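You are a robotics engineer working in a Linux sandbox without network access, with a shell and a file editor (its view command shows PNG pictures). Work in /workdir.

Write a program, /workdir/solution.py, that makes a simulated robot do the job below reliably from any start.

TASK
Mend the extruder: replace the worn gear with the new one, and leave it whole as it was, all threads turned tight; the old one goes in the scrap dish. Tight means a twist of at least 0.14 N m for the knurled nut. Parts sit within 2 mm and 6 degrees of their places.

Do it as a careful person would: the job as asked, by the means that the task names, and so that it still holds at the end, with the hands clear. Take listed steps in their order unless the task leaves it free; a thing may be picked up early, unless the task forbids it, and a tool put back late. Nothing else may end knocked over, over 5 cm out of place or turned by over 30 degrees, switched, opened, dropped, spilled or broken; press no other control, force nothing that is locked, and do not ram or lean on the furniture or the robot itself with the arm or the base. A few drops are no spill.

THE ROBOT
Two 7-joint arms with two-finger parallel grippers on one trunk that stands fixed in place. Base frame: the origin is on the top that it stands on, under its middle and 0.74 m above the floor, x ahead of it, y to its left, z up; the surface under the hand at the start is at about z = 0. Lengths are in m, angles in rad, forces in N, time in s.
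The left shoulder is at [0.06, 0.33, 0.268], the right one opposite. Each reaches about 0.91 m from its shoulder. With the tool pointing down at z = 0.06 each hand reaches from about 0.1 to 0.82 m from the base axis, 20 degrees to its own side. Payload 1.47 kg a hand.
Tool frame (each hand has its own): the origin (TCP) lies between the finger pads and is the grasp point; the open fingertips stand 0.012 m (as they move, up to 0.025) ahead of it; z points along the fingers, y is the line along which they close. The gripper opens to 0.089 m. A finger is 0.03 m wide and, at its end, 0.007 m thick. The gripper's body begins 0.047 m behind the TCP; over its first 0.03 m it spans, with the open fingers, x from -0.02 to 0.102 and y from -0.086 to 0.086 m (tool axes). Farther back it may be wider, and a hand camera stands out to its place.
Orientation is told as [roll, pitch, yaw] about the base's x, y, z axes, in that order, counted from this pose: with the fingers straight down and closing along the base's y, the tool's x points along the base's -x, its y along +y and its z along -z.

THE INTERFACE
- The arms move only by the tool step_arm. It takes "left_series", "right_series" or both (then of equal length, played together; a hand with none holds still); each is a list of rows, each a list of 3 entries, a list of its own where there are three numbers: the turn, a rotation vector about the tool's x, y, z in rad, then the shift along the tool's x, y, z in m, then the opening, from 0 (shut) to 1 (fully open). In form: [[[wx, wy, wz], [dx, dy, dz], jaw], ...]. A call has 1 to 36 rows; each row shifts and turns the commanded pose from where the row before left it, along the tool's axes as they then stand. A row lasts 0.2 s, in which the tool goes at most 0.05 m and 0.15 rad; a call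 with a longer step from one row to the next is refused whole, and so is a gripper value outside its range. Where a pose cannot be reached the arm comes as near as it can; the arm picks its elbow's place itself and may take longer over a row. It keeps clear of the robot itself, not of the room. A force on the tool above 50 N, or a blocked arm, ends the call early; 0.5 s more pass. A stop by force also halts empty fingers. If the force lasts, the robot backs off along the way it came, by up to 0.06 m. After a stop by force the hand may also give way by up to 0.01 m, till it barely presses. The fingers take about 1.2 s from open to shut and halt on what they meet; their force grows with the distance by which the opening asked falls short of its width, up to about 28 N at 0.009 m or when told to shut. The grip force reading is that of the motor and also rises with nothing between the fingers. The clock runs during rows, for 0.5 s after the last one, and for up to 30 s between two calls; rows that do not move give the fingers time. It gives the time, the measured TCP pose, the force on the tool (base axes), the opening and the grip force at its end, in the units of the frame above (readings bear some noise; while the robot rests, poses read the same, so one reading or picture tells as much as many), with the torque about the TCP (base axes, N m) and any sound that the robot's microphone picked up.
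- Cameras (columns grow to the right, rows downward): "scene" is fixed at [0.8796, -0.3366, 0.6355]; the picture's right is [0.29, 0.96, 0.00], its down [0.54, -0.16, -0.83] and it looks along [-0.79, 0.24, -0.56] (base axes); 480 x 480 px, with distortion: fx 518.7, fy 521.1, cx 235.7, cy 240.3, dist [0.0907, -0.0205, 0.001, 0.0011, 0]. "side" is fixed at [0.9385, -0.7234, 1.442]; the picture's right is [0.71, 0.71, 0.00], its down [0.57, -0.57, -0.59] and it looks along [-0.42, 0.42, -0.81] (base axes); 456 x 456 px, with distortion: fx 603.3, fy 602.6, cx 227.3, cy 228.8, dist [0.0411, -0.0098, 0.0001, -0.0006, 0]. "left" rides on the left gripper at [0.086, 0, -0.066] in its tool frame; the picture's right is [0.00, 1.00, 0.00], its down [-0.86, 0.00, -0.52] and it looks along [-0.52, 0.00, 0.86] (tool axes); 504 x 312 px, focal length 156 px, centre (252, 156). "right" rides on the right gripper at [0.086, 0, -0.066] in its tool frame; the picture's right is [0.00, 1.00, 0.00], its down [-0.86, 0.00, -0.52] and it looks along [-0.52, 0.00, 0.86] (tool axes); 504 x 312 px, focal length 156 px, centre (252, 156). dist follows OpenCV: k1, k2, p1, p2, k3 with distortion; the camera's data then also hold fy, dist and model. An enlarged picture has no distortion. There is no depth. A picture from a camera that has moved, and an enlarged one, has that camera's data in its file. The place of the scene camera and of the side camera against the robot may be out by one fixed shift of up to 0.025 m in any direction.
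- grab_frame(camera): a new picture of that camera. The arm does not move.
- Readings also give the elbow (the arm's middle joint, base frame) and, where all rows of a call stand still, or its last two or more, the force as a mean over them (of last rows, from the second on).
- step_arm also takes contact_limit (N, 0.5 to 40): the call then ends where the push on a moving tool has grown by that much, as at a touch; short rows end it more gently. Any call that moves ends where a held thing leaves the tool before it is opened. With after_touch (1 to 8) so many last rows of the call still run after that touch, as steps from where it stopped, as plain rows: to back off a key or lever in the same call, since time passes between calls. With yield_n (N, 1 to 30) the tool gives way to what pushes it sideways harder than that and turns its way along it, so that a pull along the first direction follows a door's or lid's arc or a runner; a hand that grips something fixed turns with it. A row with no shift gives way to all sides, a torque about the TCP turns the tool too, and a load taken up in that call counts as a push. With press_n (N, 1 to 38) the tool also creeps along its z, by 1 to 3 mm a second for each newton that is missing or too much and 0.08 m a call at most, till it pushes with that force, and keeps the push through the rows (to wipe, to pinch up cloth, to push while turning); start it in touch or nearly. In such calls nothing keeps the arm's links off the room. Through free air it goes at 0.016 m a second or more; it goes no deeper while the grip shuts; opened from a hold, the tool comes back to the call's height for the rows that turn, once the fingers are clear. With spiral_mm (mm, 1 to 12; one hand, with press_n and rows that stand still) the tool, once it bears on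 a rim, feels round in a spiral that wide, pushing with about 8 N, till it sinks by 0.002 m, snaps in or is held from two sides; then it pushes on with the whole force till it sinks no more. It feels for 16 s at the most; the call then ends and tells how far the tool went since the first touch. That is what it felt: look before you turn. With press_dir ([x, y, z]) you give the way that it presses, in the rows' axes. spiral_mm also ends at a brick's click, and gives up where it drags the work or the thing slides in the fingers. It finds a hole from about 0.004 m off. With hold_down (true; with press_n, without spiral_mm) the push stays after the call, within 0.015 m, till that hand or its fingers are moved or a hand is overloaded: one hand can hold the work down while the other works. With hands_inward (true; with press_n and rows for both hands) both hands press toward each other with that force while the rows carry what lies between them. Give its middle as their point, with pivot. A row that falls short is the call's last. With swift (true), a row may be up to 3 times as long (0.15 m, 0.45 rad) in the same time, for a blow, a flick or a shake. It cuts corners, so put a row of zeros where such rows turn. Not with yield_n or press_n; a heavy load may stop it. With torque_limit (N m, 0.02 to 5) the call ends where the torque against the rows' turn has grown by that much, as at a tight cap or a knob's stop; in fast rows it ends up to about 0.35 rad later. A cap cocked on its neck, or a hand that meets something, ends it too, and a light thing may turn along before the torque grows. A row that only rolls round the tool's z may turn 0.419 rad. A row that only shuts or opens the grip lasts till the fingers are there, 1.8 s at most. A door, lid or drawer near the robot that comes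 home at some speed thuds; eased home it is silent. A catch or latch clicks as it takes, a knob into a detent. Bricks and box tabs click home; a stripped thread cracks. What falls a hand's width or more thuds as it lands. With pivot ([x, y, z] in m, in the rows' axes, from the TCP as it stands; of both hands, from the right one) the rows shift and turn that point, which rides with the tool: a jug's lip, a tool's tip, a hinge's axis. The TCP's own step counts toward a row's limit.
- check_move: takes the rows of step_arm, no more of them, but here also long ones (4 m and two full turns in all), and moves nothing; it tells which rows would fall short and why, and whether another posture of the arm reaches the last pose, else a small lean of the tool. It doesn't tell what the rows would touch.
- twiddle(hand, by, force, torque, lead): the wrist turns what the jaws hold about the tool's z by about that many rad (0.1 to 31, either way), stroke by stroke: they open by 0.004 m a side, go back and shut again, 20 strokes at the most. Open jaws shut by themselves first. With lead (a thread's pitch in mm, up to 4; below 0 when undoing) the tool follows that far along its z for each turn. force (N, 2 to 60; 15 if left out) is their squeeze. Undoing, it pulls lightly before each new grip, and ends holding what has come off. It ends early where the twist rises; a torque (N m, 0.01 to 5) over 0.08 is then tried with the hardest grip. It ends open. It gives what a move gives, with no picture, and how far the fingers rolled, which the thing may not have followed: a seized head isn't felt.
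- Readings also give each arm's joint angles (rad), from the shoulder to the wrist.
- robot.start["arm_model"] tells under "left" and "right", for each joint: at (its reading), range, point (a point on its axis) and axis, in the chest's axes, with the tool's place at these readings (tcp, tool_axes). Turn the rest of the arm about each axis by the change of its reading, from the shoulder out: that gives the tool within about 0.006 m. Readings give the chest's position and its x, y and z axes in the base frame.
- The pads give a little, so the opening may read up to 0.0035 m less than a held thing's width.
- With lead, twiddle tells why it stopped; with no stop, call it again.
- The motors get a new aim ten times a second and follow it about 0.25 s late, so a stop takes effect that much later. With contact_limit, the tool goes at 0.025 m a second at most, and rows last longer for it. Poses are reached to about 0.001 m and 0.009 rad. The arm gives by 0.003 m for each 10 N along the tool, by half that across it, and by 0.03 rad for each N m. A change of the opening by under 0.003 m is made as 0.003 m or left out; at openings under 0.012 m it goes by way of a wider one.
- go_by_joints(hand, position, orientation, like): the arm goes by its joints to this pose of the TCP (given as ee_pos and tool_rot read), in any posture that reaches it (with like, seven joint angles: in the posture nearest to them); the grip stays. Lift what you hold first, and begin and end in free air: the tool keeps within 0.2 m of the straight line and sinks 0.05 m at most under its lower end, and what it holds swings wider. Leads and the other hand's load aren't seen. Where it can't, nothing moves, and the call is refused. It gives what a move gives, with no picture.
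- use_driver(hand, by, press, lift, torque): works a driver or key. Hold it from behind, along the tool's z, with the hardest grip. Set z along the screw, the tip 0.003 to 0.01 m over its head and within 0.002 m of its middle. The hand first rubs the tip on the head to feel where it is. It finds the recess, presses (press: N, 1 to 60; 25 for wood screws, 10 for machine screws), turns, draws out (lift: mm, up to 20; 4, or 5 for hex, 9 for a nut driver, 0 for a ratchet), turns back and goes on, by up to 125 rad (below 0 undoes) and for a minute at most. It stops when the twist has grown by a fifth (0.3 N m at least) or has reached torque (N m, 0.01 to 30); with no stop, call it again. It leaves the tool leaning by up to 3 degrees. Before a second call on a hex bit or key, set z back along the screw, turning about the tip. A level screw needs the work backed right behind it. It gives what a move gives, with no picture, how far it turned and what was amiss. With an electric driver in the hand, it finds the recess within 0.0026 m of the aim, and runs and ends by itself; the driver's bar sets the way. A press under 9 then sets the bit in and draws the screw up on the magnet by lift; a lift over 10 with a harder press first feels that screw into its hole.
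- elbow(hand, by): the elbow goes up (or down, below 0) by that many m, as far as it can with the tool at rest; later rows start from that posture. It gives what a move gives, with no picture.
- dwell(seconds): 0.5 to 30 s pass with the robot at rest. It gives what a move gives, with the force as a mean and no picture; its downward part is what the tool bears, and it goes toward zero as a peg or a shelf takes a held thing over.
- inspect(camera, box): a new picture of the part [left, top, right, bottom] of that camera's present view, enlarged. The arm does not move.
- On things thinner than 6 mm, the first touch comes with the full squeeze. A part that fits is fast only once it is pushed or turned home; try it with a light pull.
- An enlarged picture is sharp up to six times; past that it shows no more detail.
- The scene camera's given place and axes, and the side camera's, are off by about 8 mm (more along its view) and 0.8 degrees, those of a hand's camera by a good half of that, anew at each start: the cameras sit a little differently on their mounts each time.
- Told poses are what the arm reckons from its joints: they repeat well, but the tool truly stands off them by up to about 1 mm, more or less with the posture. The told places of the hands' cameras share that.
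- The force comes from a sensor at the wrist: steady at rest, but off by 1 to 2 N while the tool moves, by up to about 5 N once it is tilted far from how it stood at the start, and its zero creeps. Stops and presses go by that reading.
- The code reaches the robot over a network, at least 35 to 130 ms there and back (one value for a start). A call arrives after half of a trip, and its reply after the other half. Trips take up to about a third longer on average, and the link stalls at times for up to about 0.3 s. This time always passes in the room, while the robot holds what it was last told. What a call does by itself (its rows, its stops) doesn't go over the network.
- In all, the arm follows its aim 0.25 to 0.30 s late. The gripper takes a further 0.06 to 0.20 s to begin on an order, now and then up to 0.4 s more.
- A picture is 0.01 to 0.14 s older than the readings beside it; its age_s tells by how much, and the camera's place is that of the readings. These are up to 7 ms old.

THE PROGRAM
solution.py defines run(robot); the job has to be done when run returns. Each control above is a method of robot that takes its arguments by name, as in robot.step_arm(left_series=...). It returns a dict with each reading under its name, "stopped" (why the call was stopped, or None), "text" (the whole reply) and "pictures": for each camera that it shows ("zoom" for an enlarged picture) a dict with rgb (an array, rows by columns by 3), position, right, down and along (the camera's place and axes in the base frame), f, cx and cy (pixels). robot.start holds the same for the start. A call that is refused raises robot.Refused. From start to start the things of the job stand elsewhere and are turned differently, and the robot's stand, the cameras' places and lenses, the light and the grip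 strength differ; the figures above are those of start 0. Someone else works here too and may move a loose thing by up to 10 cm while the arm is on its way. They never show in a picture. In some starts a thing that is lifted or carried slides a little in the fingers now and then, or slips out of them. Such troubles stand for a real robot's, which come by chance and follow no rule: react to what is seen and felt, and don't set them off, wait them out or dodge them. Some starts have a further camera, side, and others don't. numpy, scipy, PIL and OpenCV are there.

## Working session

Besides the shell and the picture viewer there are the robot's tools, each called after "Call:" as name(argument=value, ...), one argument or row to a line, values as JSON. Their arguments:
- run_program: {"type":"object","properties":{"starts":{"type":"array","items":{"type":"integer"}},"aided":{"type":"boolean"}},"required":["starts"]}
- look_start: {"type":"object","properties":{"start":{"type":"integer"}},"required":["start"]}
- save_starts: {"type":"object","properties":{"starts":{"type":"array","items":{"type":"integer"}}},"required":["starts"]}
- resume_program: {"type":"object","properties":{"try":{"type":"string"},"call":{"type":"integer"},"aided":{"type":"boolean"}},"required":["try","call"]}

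Start 0 reads:
clock: 0.0
left_ee_pos: [0.4621, 0.0261, 0.3185]
left_tool_rot: [0.0, 0.0, -0.002]
left_contact_force: [0.0, 0.0, 0.0]
left_wrist_torque: [0.0, 0.0, 0.0]
left_grip_width: 0.0887
left_gripper_force: 0.0
left_joint angles: [0.487, 0.084, 0.169, 1.682, -0.014, 1.375, -2.484]
left_elbow: [0.123, 0.287, 0.5559]
right_ee_pos: [0.4737, -0.4059, 0.3226]
right_tool_rot: [0.0, 0.0, -0.002]
right_contact_force: [0.0, 0.0, 0.0]
right_wrist_torque: [0.0, 0.0, 0.0]
right_grip_width: 0.0887
right_gripper_force: 0.1
right_joint angles: [-1.035, -0.283, 0.742, 1.977, 0.194, 1.377, 2.794]
right_elbow: [0.0681, -0.274, 0.5599]
chest position: [-0.0, -0.0002, 0.2678]
chest axes: [[1.0, 0.0, 0.0], [0.0, 1.0, 0.0], [0.0, 0.0, 1.0]]
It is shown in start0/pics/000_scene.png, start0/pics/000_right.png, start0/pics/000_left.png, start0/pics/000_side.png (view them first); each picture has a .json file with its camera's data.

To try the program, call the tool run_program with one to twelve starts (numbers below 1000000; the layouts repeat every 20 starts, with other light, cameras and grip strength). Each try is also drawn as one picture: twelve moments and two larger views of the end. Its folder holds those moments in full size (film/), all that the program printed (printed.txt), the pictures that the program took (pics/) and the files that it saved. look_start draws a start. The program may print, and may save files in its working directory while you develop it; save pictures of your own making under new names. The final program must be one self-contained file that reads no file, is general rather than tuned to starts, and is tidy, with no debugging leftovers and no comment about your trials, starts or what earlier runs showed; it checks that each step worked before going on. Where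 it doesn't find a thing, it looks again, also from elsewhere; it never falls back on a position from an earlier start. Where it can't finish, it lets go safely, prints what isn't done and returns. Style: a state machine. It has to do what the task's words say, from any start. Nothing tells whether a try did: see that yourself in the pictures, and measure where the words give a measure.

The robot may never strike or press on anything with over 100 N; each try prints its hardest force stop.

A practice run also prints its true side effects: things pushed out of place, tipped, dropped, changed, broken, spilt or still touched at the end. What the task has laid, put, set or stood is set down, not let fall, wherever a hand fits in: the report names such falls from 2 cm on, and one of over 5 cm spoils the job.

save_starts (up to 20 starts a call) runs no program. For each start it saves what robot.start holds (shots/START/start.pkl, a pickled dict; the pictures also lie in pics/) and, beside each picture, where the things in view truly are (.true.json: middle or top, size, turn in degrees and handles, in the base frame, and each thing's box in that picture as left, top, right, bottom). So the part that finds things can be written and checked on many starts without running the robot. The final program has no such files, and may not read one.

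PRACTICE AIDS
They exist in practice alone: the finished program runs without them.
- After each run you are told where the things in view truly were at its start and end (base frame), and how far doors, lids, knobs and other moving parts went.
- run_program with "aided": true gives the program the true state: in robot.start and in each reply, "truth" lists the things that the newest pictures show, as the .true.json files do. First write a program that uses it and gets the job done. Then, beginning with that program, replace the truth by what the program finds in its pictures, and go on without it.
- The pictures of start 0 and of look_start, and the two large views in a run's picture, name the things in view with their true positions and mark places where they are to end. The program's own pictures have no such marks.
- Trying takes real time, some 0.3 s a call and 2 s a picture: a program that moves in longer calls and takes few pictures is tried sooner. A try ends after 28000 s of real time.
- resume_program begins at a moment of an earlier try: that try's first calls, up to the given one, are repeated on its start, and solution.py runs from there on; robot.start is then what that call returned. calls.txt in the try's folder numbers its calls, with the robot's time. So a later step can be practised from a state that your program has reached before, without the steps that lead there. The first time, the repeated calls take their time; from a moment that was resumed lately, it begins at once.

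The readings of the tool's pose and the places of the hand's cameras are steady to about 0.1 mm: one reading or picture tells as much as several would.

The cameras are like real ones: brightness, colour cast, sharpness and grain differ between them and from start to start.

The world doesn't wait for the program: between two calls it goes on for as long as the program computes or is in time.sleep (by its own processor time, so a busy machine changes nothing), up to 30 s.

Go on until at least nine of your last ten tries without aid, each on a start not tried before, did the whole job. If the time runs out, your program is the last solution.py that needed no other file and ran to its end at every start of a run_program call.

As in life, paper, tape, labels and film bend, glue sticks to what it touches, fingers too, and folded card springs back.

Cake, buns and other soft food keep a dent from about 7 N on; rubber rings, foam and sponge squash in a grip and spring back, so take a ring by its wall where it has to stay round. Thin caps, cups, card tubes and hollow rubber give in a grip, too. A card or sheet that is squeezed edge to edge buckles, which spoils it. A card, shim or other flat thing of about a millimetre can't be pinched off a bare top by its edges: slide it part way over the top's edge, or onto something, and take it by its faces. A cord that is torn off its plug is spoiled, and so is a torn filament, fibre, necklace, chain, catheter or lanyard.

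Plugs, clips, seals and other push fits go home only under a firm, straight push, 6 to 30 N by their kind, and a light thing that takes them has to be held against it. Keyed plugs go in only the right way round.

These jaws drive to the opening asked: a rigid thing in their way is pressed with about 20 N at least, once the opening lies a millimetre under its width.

```bash
cd /workdir; ls -laR . | head -50; nproc; free -g; python3 -c "import sys; print(sys.version)"; pip list 2>/dev/null | head -50
```

```text
.:
total 16
drwxr-xr-x  4 agent agent 4096 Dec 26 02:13 .
drwxr-xr-x 22 root  root  4096 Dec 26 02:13 ..
drwxr-xr-x  2 agent agent 4096 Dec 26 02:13 pics
drwxr-xr-x  3 agent agent 4096 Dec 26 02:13 start0

./pics:
total 8
drwxr-xr-x 2 agent agent 4096 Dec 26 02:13 .
drwxr-xr-x 4 agent agent 4096 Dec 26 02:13 ..

./start0:
total 12
drwxr-xr-x 3 agent agent 4096 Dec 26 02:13 .
drwxr-xr-x 4 agent agent 4096 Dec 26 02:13 ..
drwxr-xr-x 2 agent agent 4096 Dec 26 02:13 pics

./start0/pics:
total 976
drwxr-xr-x 2 agent agent   4096 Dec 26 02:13 .
drwxr-xr-x 3 agent agent   4096 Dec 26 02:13 ..
-rw-r--r-- 1 agent agent    194 Jan  1  1970 000_left.json
-rw-r--r-- 1 agent agent 210821 Jan  1  1970 000_left.png
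-rw-r--r-- 1 agent agent    197 Jan  1  1970 000_right.json
-rw-r--r-- 1 agent agent 206175 Jan  1  1970 000_right.png
-rw-r--r-- 1 agent agent    274 Jan  1  1970 000_scene.json
-rw-r--r-- 1 agent agent 274721 Jan  1  1970 000_scene.png
-rw-r--r-- 1 agent agent    276 Jan  1  1970 000_side.json
-rw-r--r-- 1 agent agent 273404 Jan  1  1970 000_side.png
2
               total        used        free      shared  buff/cache   available
Mem:               3           0           3           0           0           3
Swap:              0           0           0
3.13.15 (main, Aug  5 2026, 12:25:43) [GCC 15.3.0]
```

View /workdir/start0/pics/000_scene.png

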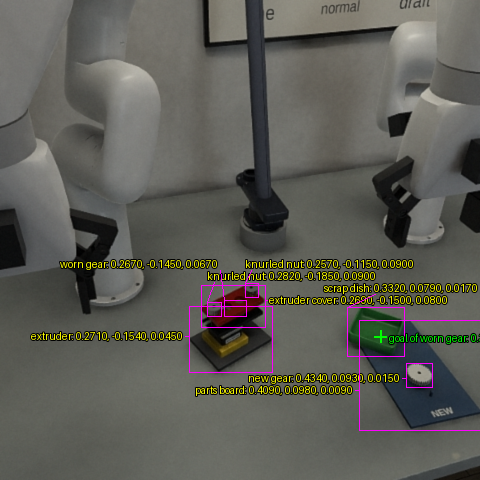

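View /workdir/start0/pics/000_right.png

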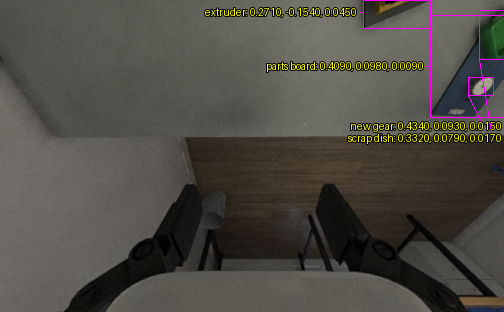

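View /workdir/start0/pics/000_left.png

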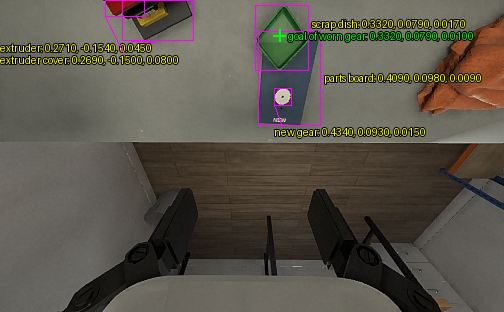

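View /workdir/start0/pics/000_side.png

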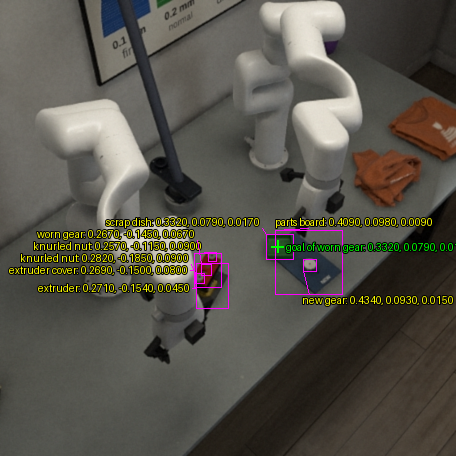

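Call:
save_starts(
  starts=[0,1,2,3,4,5,6,7,8,9,10,11,12,13,14,15,16,17,18,19],
)

```text
shots/0: start.pkl, pics/000_scene.true.json, pics/000_right.true.json, pics/000_left.true.json, pics/000_side.true.json
shots/1: start.pkl, pics/000_scene.true.json, pics/000_right.true.json, pics/000_left.true.json, pics/000_side.true.json
shots/2: start.pkl, pics/000_scene.true.json, pics/000_right.true.json, pics/000_left.true.json, pics/000_side.true.json
shots/3: start.pkl, pics/000_scene.true.json, pics/000_right.true.json, pics/000_left.true.json, pics/000_side.true.json
shots/4: start.pkl, pics/000_scene.true.json, pics/000_right.true.json, pics/000_left.true.json, pics/000_side.true.json
shots/5: start.pkl, pics/000_scene.true.json, pics/000_right.true.json, pics/000_left.true.json, pics/000_side.true.json
shots/6: start.pkl, pics/000_scene.true.json, pics/000_right.true.json, pics/000_left.true.json, pics/000_side.true.json
shots/7: start.pkl, pics/000_scene.true.json, pics/000_right.true.json, pics/000_left.true.json, pics/000_side.true.json
shots/8: start.pkl, pics/000_scene.true.json, pics/000_right.true.json, pics/000_left.true.json, pics/000_side.true.json
shots/9: start.pkl, pics/000_scene.true.json, pics/000_right.true.json, pics/000_left.true.json, pics/000_side.true.json
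shots/10: start.pkl, pics/000_scene.true.json, pics/000_right.true.json, pics/000_left.true.json, pics/000_side.true.json
shots/11: start.pkl, pics/000_scene.true.json, pics/000_right.true.json, pics/000_left.true.json, pics/000_side.true.json
shots/12: start.pkl, pics/000_scene.true.json, pics/000_right.true.json, pics/000_left.true.json, pics/000_side.true.json
shots/13: start.pkl, pics/000_scene.true.json, pics/000_right.true.json, pics/000_left.true.json, pics/000_side.true.json
shots/14: start.pkl, pics/000_scene.true.json, pics/000_right.true.json, pics/000_left.true.json, pics/000_side.true.json
shots/15: start.pkl, pics/000_scene.true.json, pics/000_right.true.json, pics/000_left.true.json, pics/000_side.true.json
shots/16: start.pkl, pics/000_scene.true.json, pics/000_right.true.json, pics/000_left.true.json, pics/000_side.true.json
shots/17: start.pkl, pics/000_scene.true.json, pics/000_right.true.json, pics/000_left.true.json, pics/000_side.true.json
shots/18: start.pkl, pics/000_scene.true.json, pics/000_right.true.json, pics/000_left.true.json, pics/000_side.true.json
shots/19: start.pkl, pics/000_scene.true.json, pics/000_right.true.json, pics/000_left.true.json, pics/000_side.true.json
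```

```bash
cd /workdir; cat start0/pics/*.json; ls -R . | head -60; python3 -c "
import numpy, scipy, cv2, PIL
print(numpy.__version__, scipy.__version__, cv2.__version__, PIL.__version__)"; python3 -c "import matplotlib" ; python3 -c "import torch"; python3 -c "import sklearn"; which gcc
```

```text
{"position": [0.3748, 0.0262, 0.384], "right": [0.003, 1.0, 0.0012], "down": [0.8553, -0.0032, 0.5182], "along": [0.5182, -0.0005, -0.8553], "f": 155.6, "cx": 252.0, "cy": 156.0, "age_s": 0.026}{"position": [0.3877, -0.4056, 0.3882], "right": [0.0046, 1.0, 0.0013], "down": [0.8552, -0.0046, 0.5184], "along": [0.5184, -0.0012, -0.8552], "f": 155.6, "cx": 252.0, "cy": 156.0, "age_s": 0.023}{"position": [0.8796, -0.3366, 0.6355], "right": [0.2919, 0.9565, 0.0], "down": [0.5389, -0.1644, -0.8262], "along": [-0.7902, 0.2411, -0.5634], "f": 518.7, "cx": 235.7, "cy": 240.3, "fy": 521.1, "dist": [0.0907, -0.0205, 0.001, 0.0011, 0], "model": "radial", "age_s": 0.05}{"position": [0.9385, -0.7234, 1.442], "right": [0.7089, 0.7054, 0.0], "down": [0.5687, -0.5715, -0.5916], "along": [-0.4173, 0.4194, -0.8062], "f": 603.3, "cx": 227.3, "cy": 228.8, "fy": 602.6, "dist": [0.0411, -0.0098, 0.0001, -0.0006, 0], "model": "radial", "age_s": 0.046}.:
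pics
shots
start0

./pics:

./shots:
0
1
10
11
12
13
14
15
16
17
18
19
2
3
4
5
6
7
8
9

./shots/0:
pics
start.pkl

./shots/0/pics:
000_left.json
000_left.png
000_left.true.json
000_right.json
000_right.png
000_right.true.json
000_scene.json
000_scene.png
000_scene.true.json
000_side.json
000_side.png
000_side.true.json

./shots/1:
pics
start.pkl

./shots/1/pics:
000_left.json
000_left.png
000_left.true.json
000_right.json
000_right.png
000_right.true.json
000_scene.json
000_scene.png
2.3.5 1.16.1 4.12.0 12.3.0Traceback (most recent call last):
  File "<string>", line 1, in <module>
    import matplotlib
ModuleNotFoundError: No module named 'matplotlib'
Traceback (most recent call last):
  File "<string>", line 1, in <module>
    import torch
ModuleNotFoundError: No module named 'torch'
Traceback (most recent call last):
  File "<string>", line 1, in <module>
    import sklearn
ModuleNotFoundError: No module named 'sklearn'
which: no gcc in (/usr/local/sbin:/usr/local/bin:/usr/sbin:/usr/bin:/sbin:/bin)
```

```bash
cd /workdir; cat shots/0/pics/000_scene.true.json; echo; python3 -c "
import pickle, numpy as np
d=pickle.load(open('shots/0/start.pkl','rb'))
for k,v in d.items():
    if k=='pictures':
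        for c,p in v.items(): print(c,{a:(b.shape if hasattr(b,'shape') else b) for a,b in p.items()})
    else: print(k,repr(v))
"
```

```text
{"time_s": 0.0, "things": [{"name": "extruder", "centre": [0.271, -0.154, 0.045], "size": [0.112, 0.084, 0.09], "yaw": 110.0, "tilt": 0, "foot_top_z": [0.0, 0.09], "box": [189, 306, 272, 372]}, {"name": "new gear", "centre": [0.434, 0.093, 0.015], "size": [0.034, 0.034, 0.017], "yaw": 76.0, "tilt": 0, "foot_top_z": [0.006, 0.023], "box": [406, 363, 432, 387]}, {"name": "extruder cover", "centre": [0.269, -0.15, 0.08], "size": [0.092, 0.046, 0.008], "yaw": 110.0, "tilt": 0, "foot_top_z": [0.076, 0.084], "box": [201, 285, 265, 327]}, {"name": "knurled nut", "centre": [0.282, -0.185, 0.09], "size": [0.022, 0.022, 0.013], "yaw": 110.0, "tilt": 0, "foot_top_z": [0.084, 0.097], "box": [207, 302, 221, 316]}, {"name": "knurled nut", "centre": [0.257, -0.115, 0.09], "size": [0.022, 0.022, 0.013], "yaw": 110.0, "tilt": 0, "foot_top_z": [0.084, 0.097], "box": [245, 283, 258, 297]}, {"name": "worn gear", "centre": [0.267, -0.145, 0.067], "size": [0.034, 0.034, 0.017], "yaw": 110.0, "tilt": 0, "foot_top_z": [0.058, 0.075], "box": [224, 300, 246, 316]}, {"name": "scrap dish", "top": [0.332, 0.079, 0.01], "size": [0.066, 0.066], "yaw": 135.0}, {"name": "parts board", "centre": [0.409, 0.098, 0.009], "size": [0.11, 0.19, 0.017], "yaw": 87.0, "tilt": 0, "foot_top_z": [0.0, 0.017], "box": [359, 320, 482, 430]}, {"name": "scrap dish", "centre": [0.332, 0.079, 0.017], "size": [0.075, 0.075, 0.022], "yaw": -45.0, "tilt": 0, "foot_top_z": [0.006, 0.028], "box": [347, 307, 404, 356]}]}
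stopped None
text 'clock: 0.0\nleft_ee_pos: [0.4621, 0.0261, 0.3185]\nleft_tool_rot: [0.0, 0.0, -0.002]\nleft_contact_force: [0.0, 0.0, 0.0]\nleft_wrist_torque: [0.0, 0.0, 0.0]\nleft_grip_width: 0.0887\nleft_gripper_force: 0.0\nleft_joint angles: [0.487, 0.084, 0.169, 1.682, -0.014, 1.375, -2.484]\nleft_elbow: [0.123, 0.287, 0.5559]\nright_ee_pos: [0.4737, -0.4059, 0.3226]\nright_tool_rot: [0.0, 0.0, -0.002]\nright_contact_force: [0.0, 0.0, 0.0]\nright_wrist_torque: [0.0, 0.0, 0.0]\nright_grip_width: 0.0887\nright_gripper_force: 0.1\nright_joint angles: [-1.035, -0.283, 0.742, 1.977, 0.194, 1.377, 2.794]\nright_elbow: [0.0681, -0.274, 0.5599]\nchest position: [-0.0, -0.0002, 0.2678]\nchest axes: [[1.0, 0.0, 0.0], [0.0, 1.0, 0.0], [0.0, 0.0, 1.0]]'
clock 0.0
left_ee_pos [0.4621, 0.0261, 0.3185]
left_tool_rot [0.0, 0.0, -0.002]
left_contact_force [0.0, 0.0, 0.0]
left_wrist_torque [0.0, 0.0, 0.0]
left_grip_width 0.0887
left_gripper_force 0.0
left_joint angles [0.487, 0.084, 0.169, 1.682, -0.014, 1.375, -2.484]
left_elbow [0.123, 0.287, 0.5559]
right_ee_pos [0.4737, -0.4059, 0.3226]
right_tool_rot [0.0, 0.0, -0.002]
right_contact_force [0.0, 0.0, 0.0]
right_wrist_torque [0.0, 0.0, 0.0]
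right_grip_width 0.0887
right_gripper_force 0.1
right_joint angles [-1.035, -0.283, 0.742, 1.977, 0.194, 1.377, 2.794]
right_elbow [0.0681, -0.274, 0.5599]
chest position [-0.0, -0.0002, 0.2678]
chest axes [[1.0, 0.0, 0.0], [0.0, 1.0, 0.0], [0.0, 0.0, 1.0]]
scene {'position': (3,), 'right': (3,), 'down': (3,), 'along': (3,), 'f': 518.7, 'cx': 235.7, 'cy': 240.3, 'fy': 521.1, 'dist': (5,), 'model': 'radial', 'age_s': 0.05, 'rgb': (480, 480, 3)}
right {'position': (3,), 'right': (3,), 'down': (3,), 'along': (3,), 'f': 155.6, 'cx': 252.0, 'cy': 156.0, 'age_s': 0.023, 'rgb': (312, 504, 3)}
left {'position': (3,), 'right': (3,), 'down': (3,), 'along': (3,), 'f': 155.6, 'cx': 252.0, 'cy': 156.0, 'age_s': 0.026, 'rgb': (312, 504, 3)}
side {'position': (3,), 'right': (3,), 'down': (3,), 'along': (3,), 'f': 603.3, 'cx': 227.3, 'cy': 228.8, 'fy': 602.6, 'dist': (5,), 'model': 'radial', 'age_s': 0.046, 'rgb': (456, 456, 3)}
arm_model {'left': {'at': [0.48642, 0.08447, 0.16965, 1.68232, -0.01449, 1.37567, -2.4843], 'range': [[-3.05433, 3.05433], [-2.02458, 2.05949], [-3.05433, 3.05433], [-0.05236, 3.15905], [-3.05433, 3.05433], [-1.65806, 3.10669], [-3.05433, 3.05433]], 'point': [[0.06, 0.33, 0.0], [0.06, 0.33, 0.0], [0.0819, 0.3184, 0.292], [0.1233, 0.2865, 0.2876], [0.4017, 0.0727, 0.2973], [0.4017, 0.0727, 0.2973], [0.4618, 0.0262, 0.2004]], 'axis': [[0.0, 0.0, -1.0], [0.4674, 0.884, 0.0], [-0.0746, 0.0395, -0.9964], [0.6094, 0.7928, -0.0142], [-0.7762, 0.6001, 0.1936], [0.6117, 0.7911, -0.0001], [-0.0003, 0.0003, 1.0]], 'slides': [False, False, False, False, False, False, False], 'tcp': [0.4619, 0.0261, 0.0506], 'tool_axes': [[-1.0, 0.0009, -0.0003], [0.0009, 1.0, -0.0003], [0.0003, -0.0003, -1.0]]}, 'right': {'at': [-1.03428, -0.28274, 0.74229, 1.97816, 0.19321, 1.37741, 2.7941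], 'range': [[-3.05433, 3.05433], [-2.02458, 2.05949], [-3.05433, 3.05433], [-0.05236, 3.15905], [-3.05433, 3.05433], [-1.65806, 3.10669], [-3.05433, 3.05433]], 'point': [[0.06, -0.33, 0.0], [0.06, -0.33, 0.0], [0.0182, -0.2598, 0.2814], [0.0677, -0.2736, 0.2922], [0.4023, -0.3798, 0.3012], [0.4023, -0.3798, 0.3012], [0.4738, -0.4058, 0.2042]], 'axis': [[0.0, 0.0, 1.0], [0.8595, 0.5111, 0.0], [-0.1425, 0.2397, 0.9603], [0.3017, 0.9346, -0.1885], [0.922, -0.3363, -0.1917], [0.3427, 0.9394, 0.0], [0.0005, -0.0002, -1.0]], 'slides': [False, False, False, False, False, False, False], 'tcp': [0.4738, -0.4059, 0.0544], 'tool_axes': [[-1.0, 0.0023, -0.0005], [0.0023, 1.0, -0.0002], [0.0005, -0.0002, -1.0]]}}
```

```bash
cd /workdir; python3 -c "
import json,glob,pickle
for s in range(20):
    T={}
    for f in glob.glob(f'shots/{s}/pics/*.true.json'):
        j=json.load(open(f))
        L=j if isinstance(j,list) else j.get('things',j)
        for t in L:
            T[(t['name'],str(t.get('middle',t.get('top'))))]=t
    d=pickle.load(open(f'shots/{s}/start.pkl','rb'))
    print('---',s,list(d['pictures']),d['left_ee_pos'],d['right_ee_pos'],d['pictures']['scene']['position'])
    for k,t in sorted(T.items()):
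        print('  ',{a:b for a,b in t.items() if a!='box'})
" | cut -c1-200 | head -120
```

```text
--- 0 ['scene', 'right', 'left', 'side'] [0.4621, 0.0261, 0.3185] [0.4737, -0.4059, 0.3226] [ 0.8796 -0.3366  0.6355]
   {'name': 'extruder', 'centre': [0.271, -0.154, 0.045], 'size': [0.112, 0.084, 0.09], 'yaw': 110.0, 'tilt': 0, 'foot_top_z': [0.0, 0.09]}
   {'name': 'extruder cover', 'centre': [0.269, -0.15, 0.08], 'size': [0.092, 0.046, 0.008], 'yaw': 110.0, 'tilt': 0, 'foot_top_z': [0.076, 0.084]}
   {'name': 'knurled nut', 'centre': [0.257, -0.115, 0.09], 'size': [0.022, 0.022, 0.013], 'yaw': 110.0, 'tilt': 0, 'foot_top_z': [0.084, 0.097]}
   {'name': 'new gear', 'centre': [0.434, 0.093, 0.015], 'size': [0.034, 0.034, 0.017], 'yaw': 76.0, 'tilt': 0, 'foot_top_z': [0.006, 0.023]}
   {'name': 'parts board', 'centre': [0.409, 0.098, 0.009], 'size': [0.11, 0.19, 0.017], 'yaw': 87.0, 'tilt': 0, 'foot_top_z': [0.0, 0.017]}
   {'name': 'scrap dish', 'centre': [0.332, 0.079, 0.017], 'size': [0.075, 0.075, 0.022], 'yaw': -45.0, 'tilt': 0, 'foot_top_z': [0.006, 0.028]}
   {'name': 'scrap dish', 'top': [0.332, 0.079, 0.01], 'size': [0.066, 0.066], 'yaw': 135.0}
   {'name': 'worn gear', 'centre': [0.267, -0.145, 0.067], 'size': [0.034, 0.034, 0.017], 'yaw': 110.0, 'tilt': 0, 'foot_top_z': [0.058, 0.075]}
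--- 1 ['scene', 'right', 'left', 'side'] [0.3187, 0.0286, 0.366] [0.3509, -0.3015, 0.3575] [ 0.0731 -0.5124  0.8073]
   {'name': 'extruder', 'centre': [0.214, -0.116, 0.045], 'size': [0.112, 0.084, 0.09], 'yaw': 52.0, 'tilt': 0, 'foot_top_z': [0.0, 0.09]}
   {'name': 'extruder cover', 'centre': [0.217, -0.113, 0.08], 'size': [0.092, 0.046, 0.008], 'yaw': 52.0, 'tilt': 0, 'foot_top_z': [0.076, 0.084]}
   {'name': 'knurled nut', 'centre': [0.239, -0.084, 0.09], 'size': [0.022, 0.022, 0.013], 'yaw': 52.0, 'tilt': 0, 'foot_top_z': [0.084, 0.097]}
   {'name': 'new gear', 'centre': [0.313, 0.089, 0.015], 'size': [0.034, 0.034, 0.017], 'yaw': 116.0, 'tilt': 0, 'foot_top_z': [0.006, 0.023]}
   {'name': 'parts board', 'centre': [0.264, 0.064, 0.009], 'size': [0.11, 0.19, 0.017], 'yaw': 116.0, 'tilt': 0, 'foot_top_z': [0.0, 0.017]}
   {'name': 'scrap dish', 'centre': [0.242, 0.044, 0.017], 'size': [0.075, 0.075, 0.022], 'yaw': 126.0, 'tilt': 0, 'foot_top_z': [0.006, 0.028]}
   {'name': 'scrap dish', 'top': [0.242, 0.044, 0.01], 'size': [0.066, 0.066], 'yaw': -54.0}
   {'name': 'worn gear', 'centre': [0.22, -0.108, 0.067], 'size': [0.034, 0.034, 0.017], 'yaw': 52.0, 'tilt': 0, 'foot_top_z': [0.058, 0.075]}
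--- 2 ['scene', 'right', 'left', 'side'] [0.3859, -0.068, 0.3602] [0.4405, -0.4712, 0.2806] [ 0.6411 -0.3979  0.8432]
   {'name': 'extruder', 'centre': [0.281, -0.217, 0.045], 'size': [0.112, 0.084, 0.09], 'yaw': 120.0, 'tilt': 0, 'foot_top_z': [0.0, 0.09]}
   {'name': 'extruder cover', 'centre': [0.279, -0.214, 0.08], 'size': [0.092, 0.046, 0.008], 'yaw': 120.0, 'tilt': 0, 'foot_top_z': [0.076, 0.084]}
   {'name': 'knurled nut', 'centre': [0.26, -0.182, 0.09], 'size': [0.022, 0.022, 0.013], 'yaw': 120.0, 'tilt': 0, 'foot_top_z': [0.084, 0.097]}
   {'name': 'new gear', 'centre': [0.33, 0.055, 0.015], 'size': [0.034, 0.034, 0.017], 'yaw': -75.0, 'tilt': 0, 'foot_top_z': [0.006, 0.023]}
   {'name': 'parts board', 'centre': [0.303, 0.05, 0.009], 'size': [0.11, 0.19, 0.017], 'yaw': 103.0, 'tilt': 0, 'foot_top_z': [0.0, 0.017]}
   {'name': 'scrap dish', 'centre': [0.258, 0.008, 0.017], 'size': [0.075, 0.075, 0.022], 'yaw': -172.0, 'tilt': 0, 'foot_top_z': [0.006, 0.028]}
   {'name': 'scrap dish', 'top': [0.258, 0.008, 0.01], 'size': [0.066, 0.066], 'yaw': 8.0}
   {'name': 'worn gear', 'centre': [0.276, -0.209, 0.067], 'size': [0.034, 0.034, 0.017], 'yaw': 120.0, 'tilt': 0, 'foot_top_z': [0.058, 0.075]}
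--- 3 ['scene', 'right', 'left', 'side'] [0.3194, 0.0295, 0.3666] [0.3904, -0.3899, 0.3335] [ 0.1422 -0.6651  0.7182]
   {'name': 'extruder', 'centre': [0.381, -0.181, 0.045], 'size': [0.112, 0.084, 0.09], 'yaw': 105.0, 'tilt': 0, 'foot_top_z': [0.0, 0.09]}
   {'name': 'extruder cover', 'centre': [0.38, -0.177, 0.08], 'size': [0.092, 0.046, 0.008], 'yaw': 105.0, 'tilt': 0, 'foot_top_z': [0.076, 0.084]}
   {'name': 'knurled nut', 'centre': [0.37, -0.141, 0.09], 'size': [0.022, 0.022, 0.013], 'yaw': 105.0, 'tilt': 0, 'foot_top_z': [0.084, 0.097]}
   {'name': 'new gear', 'centre': [0.389, 0.016, 0.015], 'size': [0.034, 0.034, 0.017], 'yaw': -85.0, 'tilt': 0, 'foot_top_z': [0.006, 0.023]}
   {'name': 'parts board', 'centre': [0.305, 0.03, 0.009], 'size': [0.11, 0.19, 0.017], 'yaw': 68.0, 'tilt': 0, 'foot_top_z': [0.0, 0.017]}
   {'name': 'scrap dish', 'centre': [0.264, 0.047, 0.017], 'size': [0.075, 0.075, 0.022], 'yaw': 68.0, 'tilt': 0, 'foot_top_z': [0.006, 0.028]}
   {'name': 'scrap dish', 'top': [0.264, 0.047, 0.01], 'size': [0.066, 0.066], 'yaw': -112.0}
   {'name': 'worn gear', 'centre': [0.378, -0.171, 0.067], 'size': [0.034, 0.034, 0.017], 'yaw': 105.0, 'tilt': 0, 'foot_top_z': [0.058, 0.075]}
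--- 4 ['scene', 'right', 'left', 'side'] [0.4121, 0.2122, 0.3607] [0.4527, -0.095, 0.2691] [0.6557 0.5357 0.6418]
   {'name': 'extruder', 'centre': [0.363, -0.018, 0.045], 'size': [0.112, 0.084, 0.09], 'yaw': 176.0, 'tilt': 0, 'foot_top_z': [0.0, 0.09]}
   {'name': 'extruder cover', 'centre': [0.359, -0.018, 0.08], 'size': [0.092, 0.046, 0.008], 'yaw': 176.0, 'tilt': 0, 'foot_top_z': [0.076, 0.084]}
   {'name': 'knurled nut', 'centre': [0.322, -0.015, 0.09], 'size': [0.022, 0.022, 0.013], 'yaw': 176.0, 'tilt': 0, 'foot_top_z': [0.084, 0.097]}
   {'name': 'new gear', 'centre': [0.307, 0.195, 0.009], 'size': [0.034, 0.034, 0.017], 'yaw': 108.0, 'tilt': 0, 'foot_top_z': [0.0, 0.017]}
   {'name': 'parts board', 'centre': [0.209, 0.195, 0.009], 'size': [0.11, 0.19, 0.017], 'yaw': 135.0, 'tilt': 0, 'foot_top_z': [0.0, 0.017]}
   {'name': 'scrap dish', 'centre': [0.196, 0.153, 0.017], 'size': [0.075, 0.075, 0.022], 'yaw': 99.0, 'tilt': 0, 'foot_top_z': [0.006, 0.028]}
   {'name': 'scrap dish', 'top': [0.196, 0.153, 0.01], 'size': [0.066, 0.066], 'yaw': -81.0}
   {'name': 'worn gear', 'centre': [0.353, -0.017, 0.067], 'size': [0.034, 0.034, 0.017], 'yaw': 176.0, 'tilt': 0, 'foot_top_z': [0.058, 0.075]}
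--- 5 ['scene', 'right', 'left', 'side'] [0.3176, -0.0395, 0.3662] [0.3347, -0.4165, 0.3473] [ 0.6911 -0.53    0.6059]
   {'name': 'extruder', 'centre': [0.262, -0.18, 0.045], 'size': [0.112, 0.084, 0.09], 'yaw': 39.0, 'tilt': 0, 'foot_top_z': [0.0, 0.09]}
   {'name': 'extruder cover', 'centre': [0.265, -0.177, 0.08], 'size': [0.092, 0.046, 0.008], 'yaw': 39.0, 'tilt': 0, 'foot_top_z': [0.076, 0.084]}
   {'name': 'knurled nut', 'centre': [0.293, -0.154, 0.09], 'size': [0.022, 0.022, 0.013], 'yaw': 39.0, 'tilt': 0, 'foot_top_z': [0.084, 0.097]}
   {'name': 'new gear', 'centre': [0.301, 0.043, 0.015], 'size': [0.034, 0.034, 0.017], 'yaw': -18.0, 'tilt': 6, 'foot_top_z': [0.004, 0.026]}
   {'name': 'parts board', 'centre': [0.239, 0.011, 0.009], 'size': [0.11, 0.19, 0.017], 'yaw': 114.0, 'tilt': 0, 'foot_top_z': [0.0, 0.017]}
   {'name': 'scrap dish', 'centre': [0.212, 0.022, 0.017], 'size': [0.075, 0.075, 0.022], 'yaw': -32.0, 'tilt': 0, 'foot_top_z': [0.006, 0.028]}
   {'name': 'scrap dish', 'top': [0.212, 0.022, 0.01], 'size': [0.066, 0.066], 'yaw': 148.0}
   {'name': 'worn gear', 'centre': [0.269, -0.173, 0.067], 'size': [0.034, 0.034, 0.017], 'yaw': 39.0, 'tilt': 0, 'foot_top_z': [0.058, 0.075]}
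--- 6 ['scene', 'right', 'left', 'side'] [0.3742, 0.114, 0.3561] [0.4283, -0.1753, 0.3082] [0.1396 0.637  0.5677]
   {'name': 'extruder', 'centre': [0.267, -0.045, 0.045], 'size': [0.112, 0.084, 0.09], 'yaw': -179.0, 'tilt': 0, 'foot_top_z': [0.0, 0.09]}
   {'name': 'extruder cover', 'centre': [0.263, -0.045, 0.08], 'size': [0.092, 0.046, 0.008], 'yaw': -179.0, 'tilt': 0, 'foot_top_z': [0.076, 0.084]}
   {'name': 'knurled nut', 'centre': [0.226, -0.046, 0.09], 'size': [0.022, 0.022, 0.013], 'yaw': -179.0, 'tilt': 0, 'foot_top_z': [0.084, 0.097]}
   {'name': 'new gear', 'centre': [0.353, 0.145, 0.01], 'size': [0.034, 0.034, 0.017], 'yaw': 147.0, 'tilt': 38, 'foot_top_z': [-0.01, 0.031]}
   {'name': 'parts board', 'centre': [0.246, 0.15, 0.009], 'size': [0.11, 0.19, 0.017], 'yaw': 93.0, 'tilt': 0, 'foot_top_z': [0.0, 0.017]}
   {'name': 'scrap dish', 'centre': [0.168, 0.083, 0.016], 'size': [0.075, 0.075, 0.022], 'yaw': -147.0, 'tilt': 6, 'foot_top_z': [0.0, 0.033]}
   {'name': 'scrap dish', 'top': [0.168, 0.084, 0.009], 'size': [0.066, 0.066], 'yaw': 33.0}
   {'name': 'worn gear', 'centre': [0.257, -0.046, 0.067], 'size': [0.034, 0.034, 0.017], 'yaw': -179.0, 'tilt': 0, 'foot_top_z': [0.058, 0.075]}
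--- 7 ['scene', 'right', 'left', 'side'] [0.4236, 0.1852, 0.298] [0.3955, -0.2408, 0.3327] [ 0.8323 -0.0137  0.5939]
   {'name': 'extruder', 'centre': [0.423, -0.081, 0.045], 'size': [0.112, 0.084, 0.09], 'yaw': 111.0, 'tilt': 0, 'foot_top_z': [0.0, 0.09]}
   {'name': 'extruder cover', 'centre': [0.421, -0.077, 0.08], 'size': [0.092, 0.046, 0.008], 'yaw': 111.0, 'tilt': 0, 'foot_top_z': [0.076, 0.084]}
   {'name': 'knurled nut', 'centre': [0.408, -0.042, 0.09], 'size': [0.022, 0.022, 0.013], 'yaw': 111.0, 'tilt': 0, 'foot_top_z': [0.084, 0.097]}
   {'name': 'new gear', 'centre': [0.384, 0.174, 0.015], 'size': [0.034, 0.034, 0.017], 'yaw': 91.0, 'tilt': 0, 'foot_top_z': [0.006, 0.023]}
   {'name': 'parts board', 'centre': [0.329, 0.174, 0.009], 'size': [0.11, 0.19, 0.017], 'yaw': 91.0, 'tilt': 0, 'foot_top_z': [0.0, 0.017]}
   {'name': 'scrap dish', 'centre': [0.238, 0.119, 0.017], 'size': [0.075, 0.075, 0.022], 'yaw': 57.0, 'tilt': 0, 'foot_top_z': [0.006, 0.028]}
   {'name': 'scrap dish', 'top': [0.238, 0.119, 0.01], 'size': [0.066, 0.066], 'yaw': -123.0}
   {'name': 'worn gear', 'centre': [0.419, -0.071, 0.067], 'size': [0.034, 0.034, 0.017], 'yaw': 111.0, 'tilt': 0, 'foot_top_z': [0.058, 0.075]}
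--- 8 ['scene', 'right', 'left', 'side'] [0.4913, 0.0012, 0.2834] [0.451, -0.4494, 0.3406] [ 1.0625 -0.5402  0.9427]
   {'name': 'extruder', 'centre': [0.356, -0.181, 0.045], 'size': [0.112, 0.084, 0.09], 'yaw': 61.0, 'tilt': 0, 'foot_top_z': [0.0, 0.09]}
   {'name': 'extruder cover', 'centre': [0.357, -0.178, 0.08], 'size': [0.092, 0.046, 0.008], 'yaw': 61.0, 'tilt': 0, 'foot_top_z': [0.076, 0.084]}
   {'name': 'knurled nut', 'centre': [0.375, -0.145, 0.09], 'size': [0.022, 0.022, 0.013], 'yaw': 61.0, 'tilt': 0, 'foot_top_z': [0.084, 0.097]}
   {'name': 'new gear', 'centre': [0.444, 0.119, 0.015], 'size': [0.034, 0.034, 0.017], 'yaw': -150.0, 'tilt': 0, 'foot_top_z': [0.006, 0.023]}
   {'name': 'parts board', 'centre': [0.361, 0.097, 0.009], 'size': [0.11, 0.19, 0.017], 'yaw': 108.0, 'tilt': 0, 'foot_top_z': [0.0, 0.017]}
   {'name': 'scrap dish', 'centre': [0.329, 0.038, 0.017], 'size': [0.075, 0.075, 0.022], 'yaw': -96.0, 'tilt': 0, 'foot_top_z': [0.006, 0.028]}
   {'name': 'scrap dish', 'top': [0.329, 0.038, 0.01], 'size': [0.066, 0.066], 'yaw': 84.0}
   {'name': 'worn gear', 'centre': [0.36, -0.172, 0.067], 'size': [0.034, 0.034, 0.017], 'yaw': 61.0, 'tilt': 0, 'foot_top_z': [0.058, 0.075]}
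--- 9 ['scene', 'right', 'left', 'side'] [0.4403, 0.1422, 0.2937] [0.3867, -0.253, 0.3212] [ 0.7632 -0.2723  0.6891]
   {'name': 'extruder', 'centre': [0.345, -0.126, 0.045], 'size': [0.112, 0.084, 0.09], 'yaw': 106.0, 'tilt': 0, 'foot_top_z': [0.0, 0.09]}
   {'name': 'extruder cover', 'centre': [0.344, -0.122, 0.08], 'size': [0.092, 0.046, 0.008], 'yaw': 106.0, 'tilt': 0, 'foot_top_z': [0.076, 0.084]}
   {'name': 'knurled nut', 'centre': [0.333, -0.087, 0.09], 'size': [0.022, 0.022, 0.013], 'yaw': 106.0, 'tilt': 0, 'foot_top_z': [0.084, 0.097]}
   {'name': 'new gear', 'centre': [0.474, 0.128, 0.015], 'size': [0.034, 0.034, 0.017], 'yaw': -137.0, 'tilt': 0, 'foot_top_z': [0.006, 0.023]}
   {'name': 'parts board', 'centre': [0.393, 0.165, 0.009], 'size': [0.11, 0.19, 0.017], 'yaw': 83.0, 'tilt': 0, 'foot_top_z': [0.0, 0.017]}
   {'name': 'scrap dish', 'centre': [0.302, 0.133, 0.017], 'size': [0.075, 0.075, 0.022], 'yaw': -83.0, 'tilt': 0, 'foot_top_z': [0.006, 0.028]}
   {'name': 'scrap dish', 'top': [0.302, 0.133, 0.01], 'size': [0.066, 0.066], 'yaw': 97.0}
   {'name': 'worn gear', 'centre': [0.342, -0.116, 0.067], 'size': [0.034, 0.034, 0.017], 'yaw': 106.0, 'tilt': 0, 'foot_top_z': [0.058, 0.075]}
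--- 10 ['scene', 'right', 'left', 'side'] [0.3861, 0.0677, 0.3032] [0.3875, -0.2528, 0.3496] [ 0.6328 -0.3286  0.7322]
   {'name': 'extruder', 'centre': [0.4, -0.118, 0.045], 'size': [0.112, 0.084, 0.09], 'yaw': 32.0, 'tilt': 0, 'foot_top_z': [0.0, 0.09]}
   {'name': 'extruder cover', 'centre': [0.403, -0.116, 0.08], 'size': [0.092, 0.046, 0.008], 'yaw': 32.0, 'tilt': 0, 'foot_top_z': [0.076, 0.084]}
   {'name': 'knurled nut', 'centre': [0.435, -0.097, 0.09], 'size': [0.022, 0.022, 0.013], 'yaw': 32.0, 'tilt': 0, 'foot_top_z': [0.084, 0.097]}
   {'name': 'new gear', 'centre': [0.407, 0.12, 0.015], 'size': [0.034, 0.034, 0.017], 'yaw': 144.0, 'tilt': 0, 'foot_top_z': [0.006, 0.023]}
   {'name': 'parts board', 'centre': [0.33, 0.077, 0.009], 'size': [0.11, 0.19, 0.017], 'yaw': 118.0, 'tilt': 0, 'foot_top_z': [0.0, 0.017]}
   {'name': 'scrap dish', 'centre': [0.282, 0.121, 0.016], 'size': [0.075, 0.075, 0.022], 'yaw': -46.0, 'tilt': 6, 'foot_top_z': [0.0, 0.032]}
   {'name': 'scrap dish', 'top': [0.282, 0.12, 0.009], 'size': [0.066, 0.066], 'yaw': 134.0}
   {'name': 'worn gear', 'centre': [0.408, -0.113, 0.067], 'size': [0.034, 0.034, 0.017], 'yaw': 32.0, 'tilt': 0, 'foot_top_z': [0.058, 0.075]}
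--- 11 ['scene', 'right', 'left', 'side'] [0.3183, 0.0355, 0.3662] [0.4554, -0.4051, 0.2899] [ 0.7556 -0.5592  0.5788]
   {'name': 'extruder', 'centre': [0.34, -0.141, 0.045], 'size': [0.112, 0.084, 0.09], 'yaw': 8.0, 'tilt': 0, 'foot_top_z': [0.0, 0.09]}
   {'name': 'extruder cover', 'centre': [0.344, -0.14, 0.08], 'size': [0.092, 0.046, 0.008], 'yaw': 8.0, 'tilt': 0, 'foot_top_z': [0.076, 0.084]}
   {'name': 'knurled nut', 'centre': [0.381, -0.135, 0.09], 'size': [0.022, 0.022, 0.013], 'yaw': 8.0, 'tilt': 0, 'foot_top_z': [0.084, 0.097]}
   {'name': 'new gear', 'centre': [0.351, 0.049, 0.015], 'size': [0.034, 0.034, 0.017], 'yaw': -104.0, 'tilt': 0, 'foot_top_z': [0.006, 0.023]}
   {'name': 'parts board', 'centre': [0.309, 0.009, 0.009], 'size': [0.11, 0.19, 0.017], 'yaw': 71.0, 'tilt': 0, 'foot_top_z': [0.0, 0.017]}
   {'name': 'scrap dish', 'centre': [0.244, 0.023, 0.017], 'size': [0.075, 0.075, 0.022], 'yaw': 84.0, 'tilt': 0, 'foot_top_z': [0.006, 0.028]}
   {'name': 'scrap dish', 'top': [0.244, 0.023, 0.01], 'size': [0.066, 0.066], 'yaw': -96.0}
   {'name': 'worn gear', 'centre': [0.35, -0.139, 0.067], 'size': [0.034, 0.034, 0.017], 'yaw': 8.0, 'tilt': 0, 'foot_top_z': [0.058, 0.075]}
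--- 12 ['scene', 'right', 'left', 'side'] [0.4122, 0.2095, 0.3051] [0.4208, -0.194, 0.3123] [ 0.0713 -0.3728  0.7571]
   {'name': 'extruder', 'centre': [0.363, -0.046, 0.045], 'size': [0.112, 0.084, 0.09], 'yaw': 91.0, 'tilt': 0, 'foot_top_z': [0.0, 0.09]}
   {'name': 'extruder cover', 'centre': [0.363, -0.042, 0.08], 'size': [0.092, 0.046, 0.008], 'yaw': 91.0, 'tilt': 0, 'foot_top_z': [0.076, 0.084]}
   {'name': 'knurled nut', 'centre': [0.362, -0.005, 0.09], 'size': [0.022, 0.022, 0.013], 'yaw': 91.0, 'tilt': 0, 'foot_top_z': [0.084, 0.097]}
   {'name': 'new gear', 'centre': [0.44, 0.177, 0.009], 'size': [0.034, 0.034, 0.017], 'yaw': 28.0, 'tilt': 0, 'foot_top_z': [0.0, 0.017]}
   {'name': 'parts board', 'centre': [0.371, 0.113, 0.009], 'size': [0.11, 0.19, 0.017], 'yaw': 73.0, 'tilt': 0, 'foot_top_z': [0.0, 0.017]}
   {'name': 'scrap dish', 'centre': [0.338, 0.105, 0.017], 'size': [0.075, 0.075, 0.022], 'yaw': -126.0, 'tilt': 0, 'foot_top_z': [0.006, 0.028]}
   {'name': 'scrap dish', 'top': [0.338, 0.105, 0.01], 'size': [0.066, 0.066], 'yaw': 54.0}
   {'name': 'worn gear', 'centre': [0.363, -0.036, 0.067], 'size': [0.034, 0.034, 0.017], 'yaw': 91.0, 'tilt': 0, 'foot_top_z': [0.058, 0.075]}
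--- 13 ['scene', 'right', 'left', 'side'] [0.3864, 0.062, 0.3321] [0.4251, -0.3238, 0.3006] [ 0.8608 -0.1701  0.5491]
   {'name': 'extruder', 'centre': [0.246, -0.132, 0.045], 'size': [0.112, 0.084, 0.09], 'yaw': 128.0, 'tilt': 0, 'foot_top_z': [0.0, 0.09]}
   {'name': 'extruder cover', 'centre': [0.244, -0.129, 0.08], 'size': [0.092, 0.046, 0.008], 'yaw': 128.0, 'tilt': 0, 'foot_top_z': [0.076, 0.084]}
```

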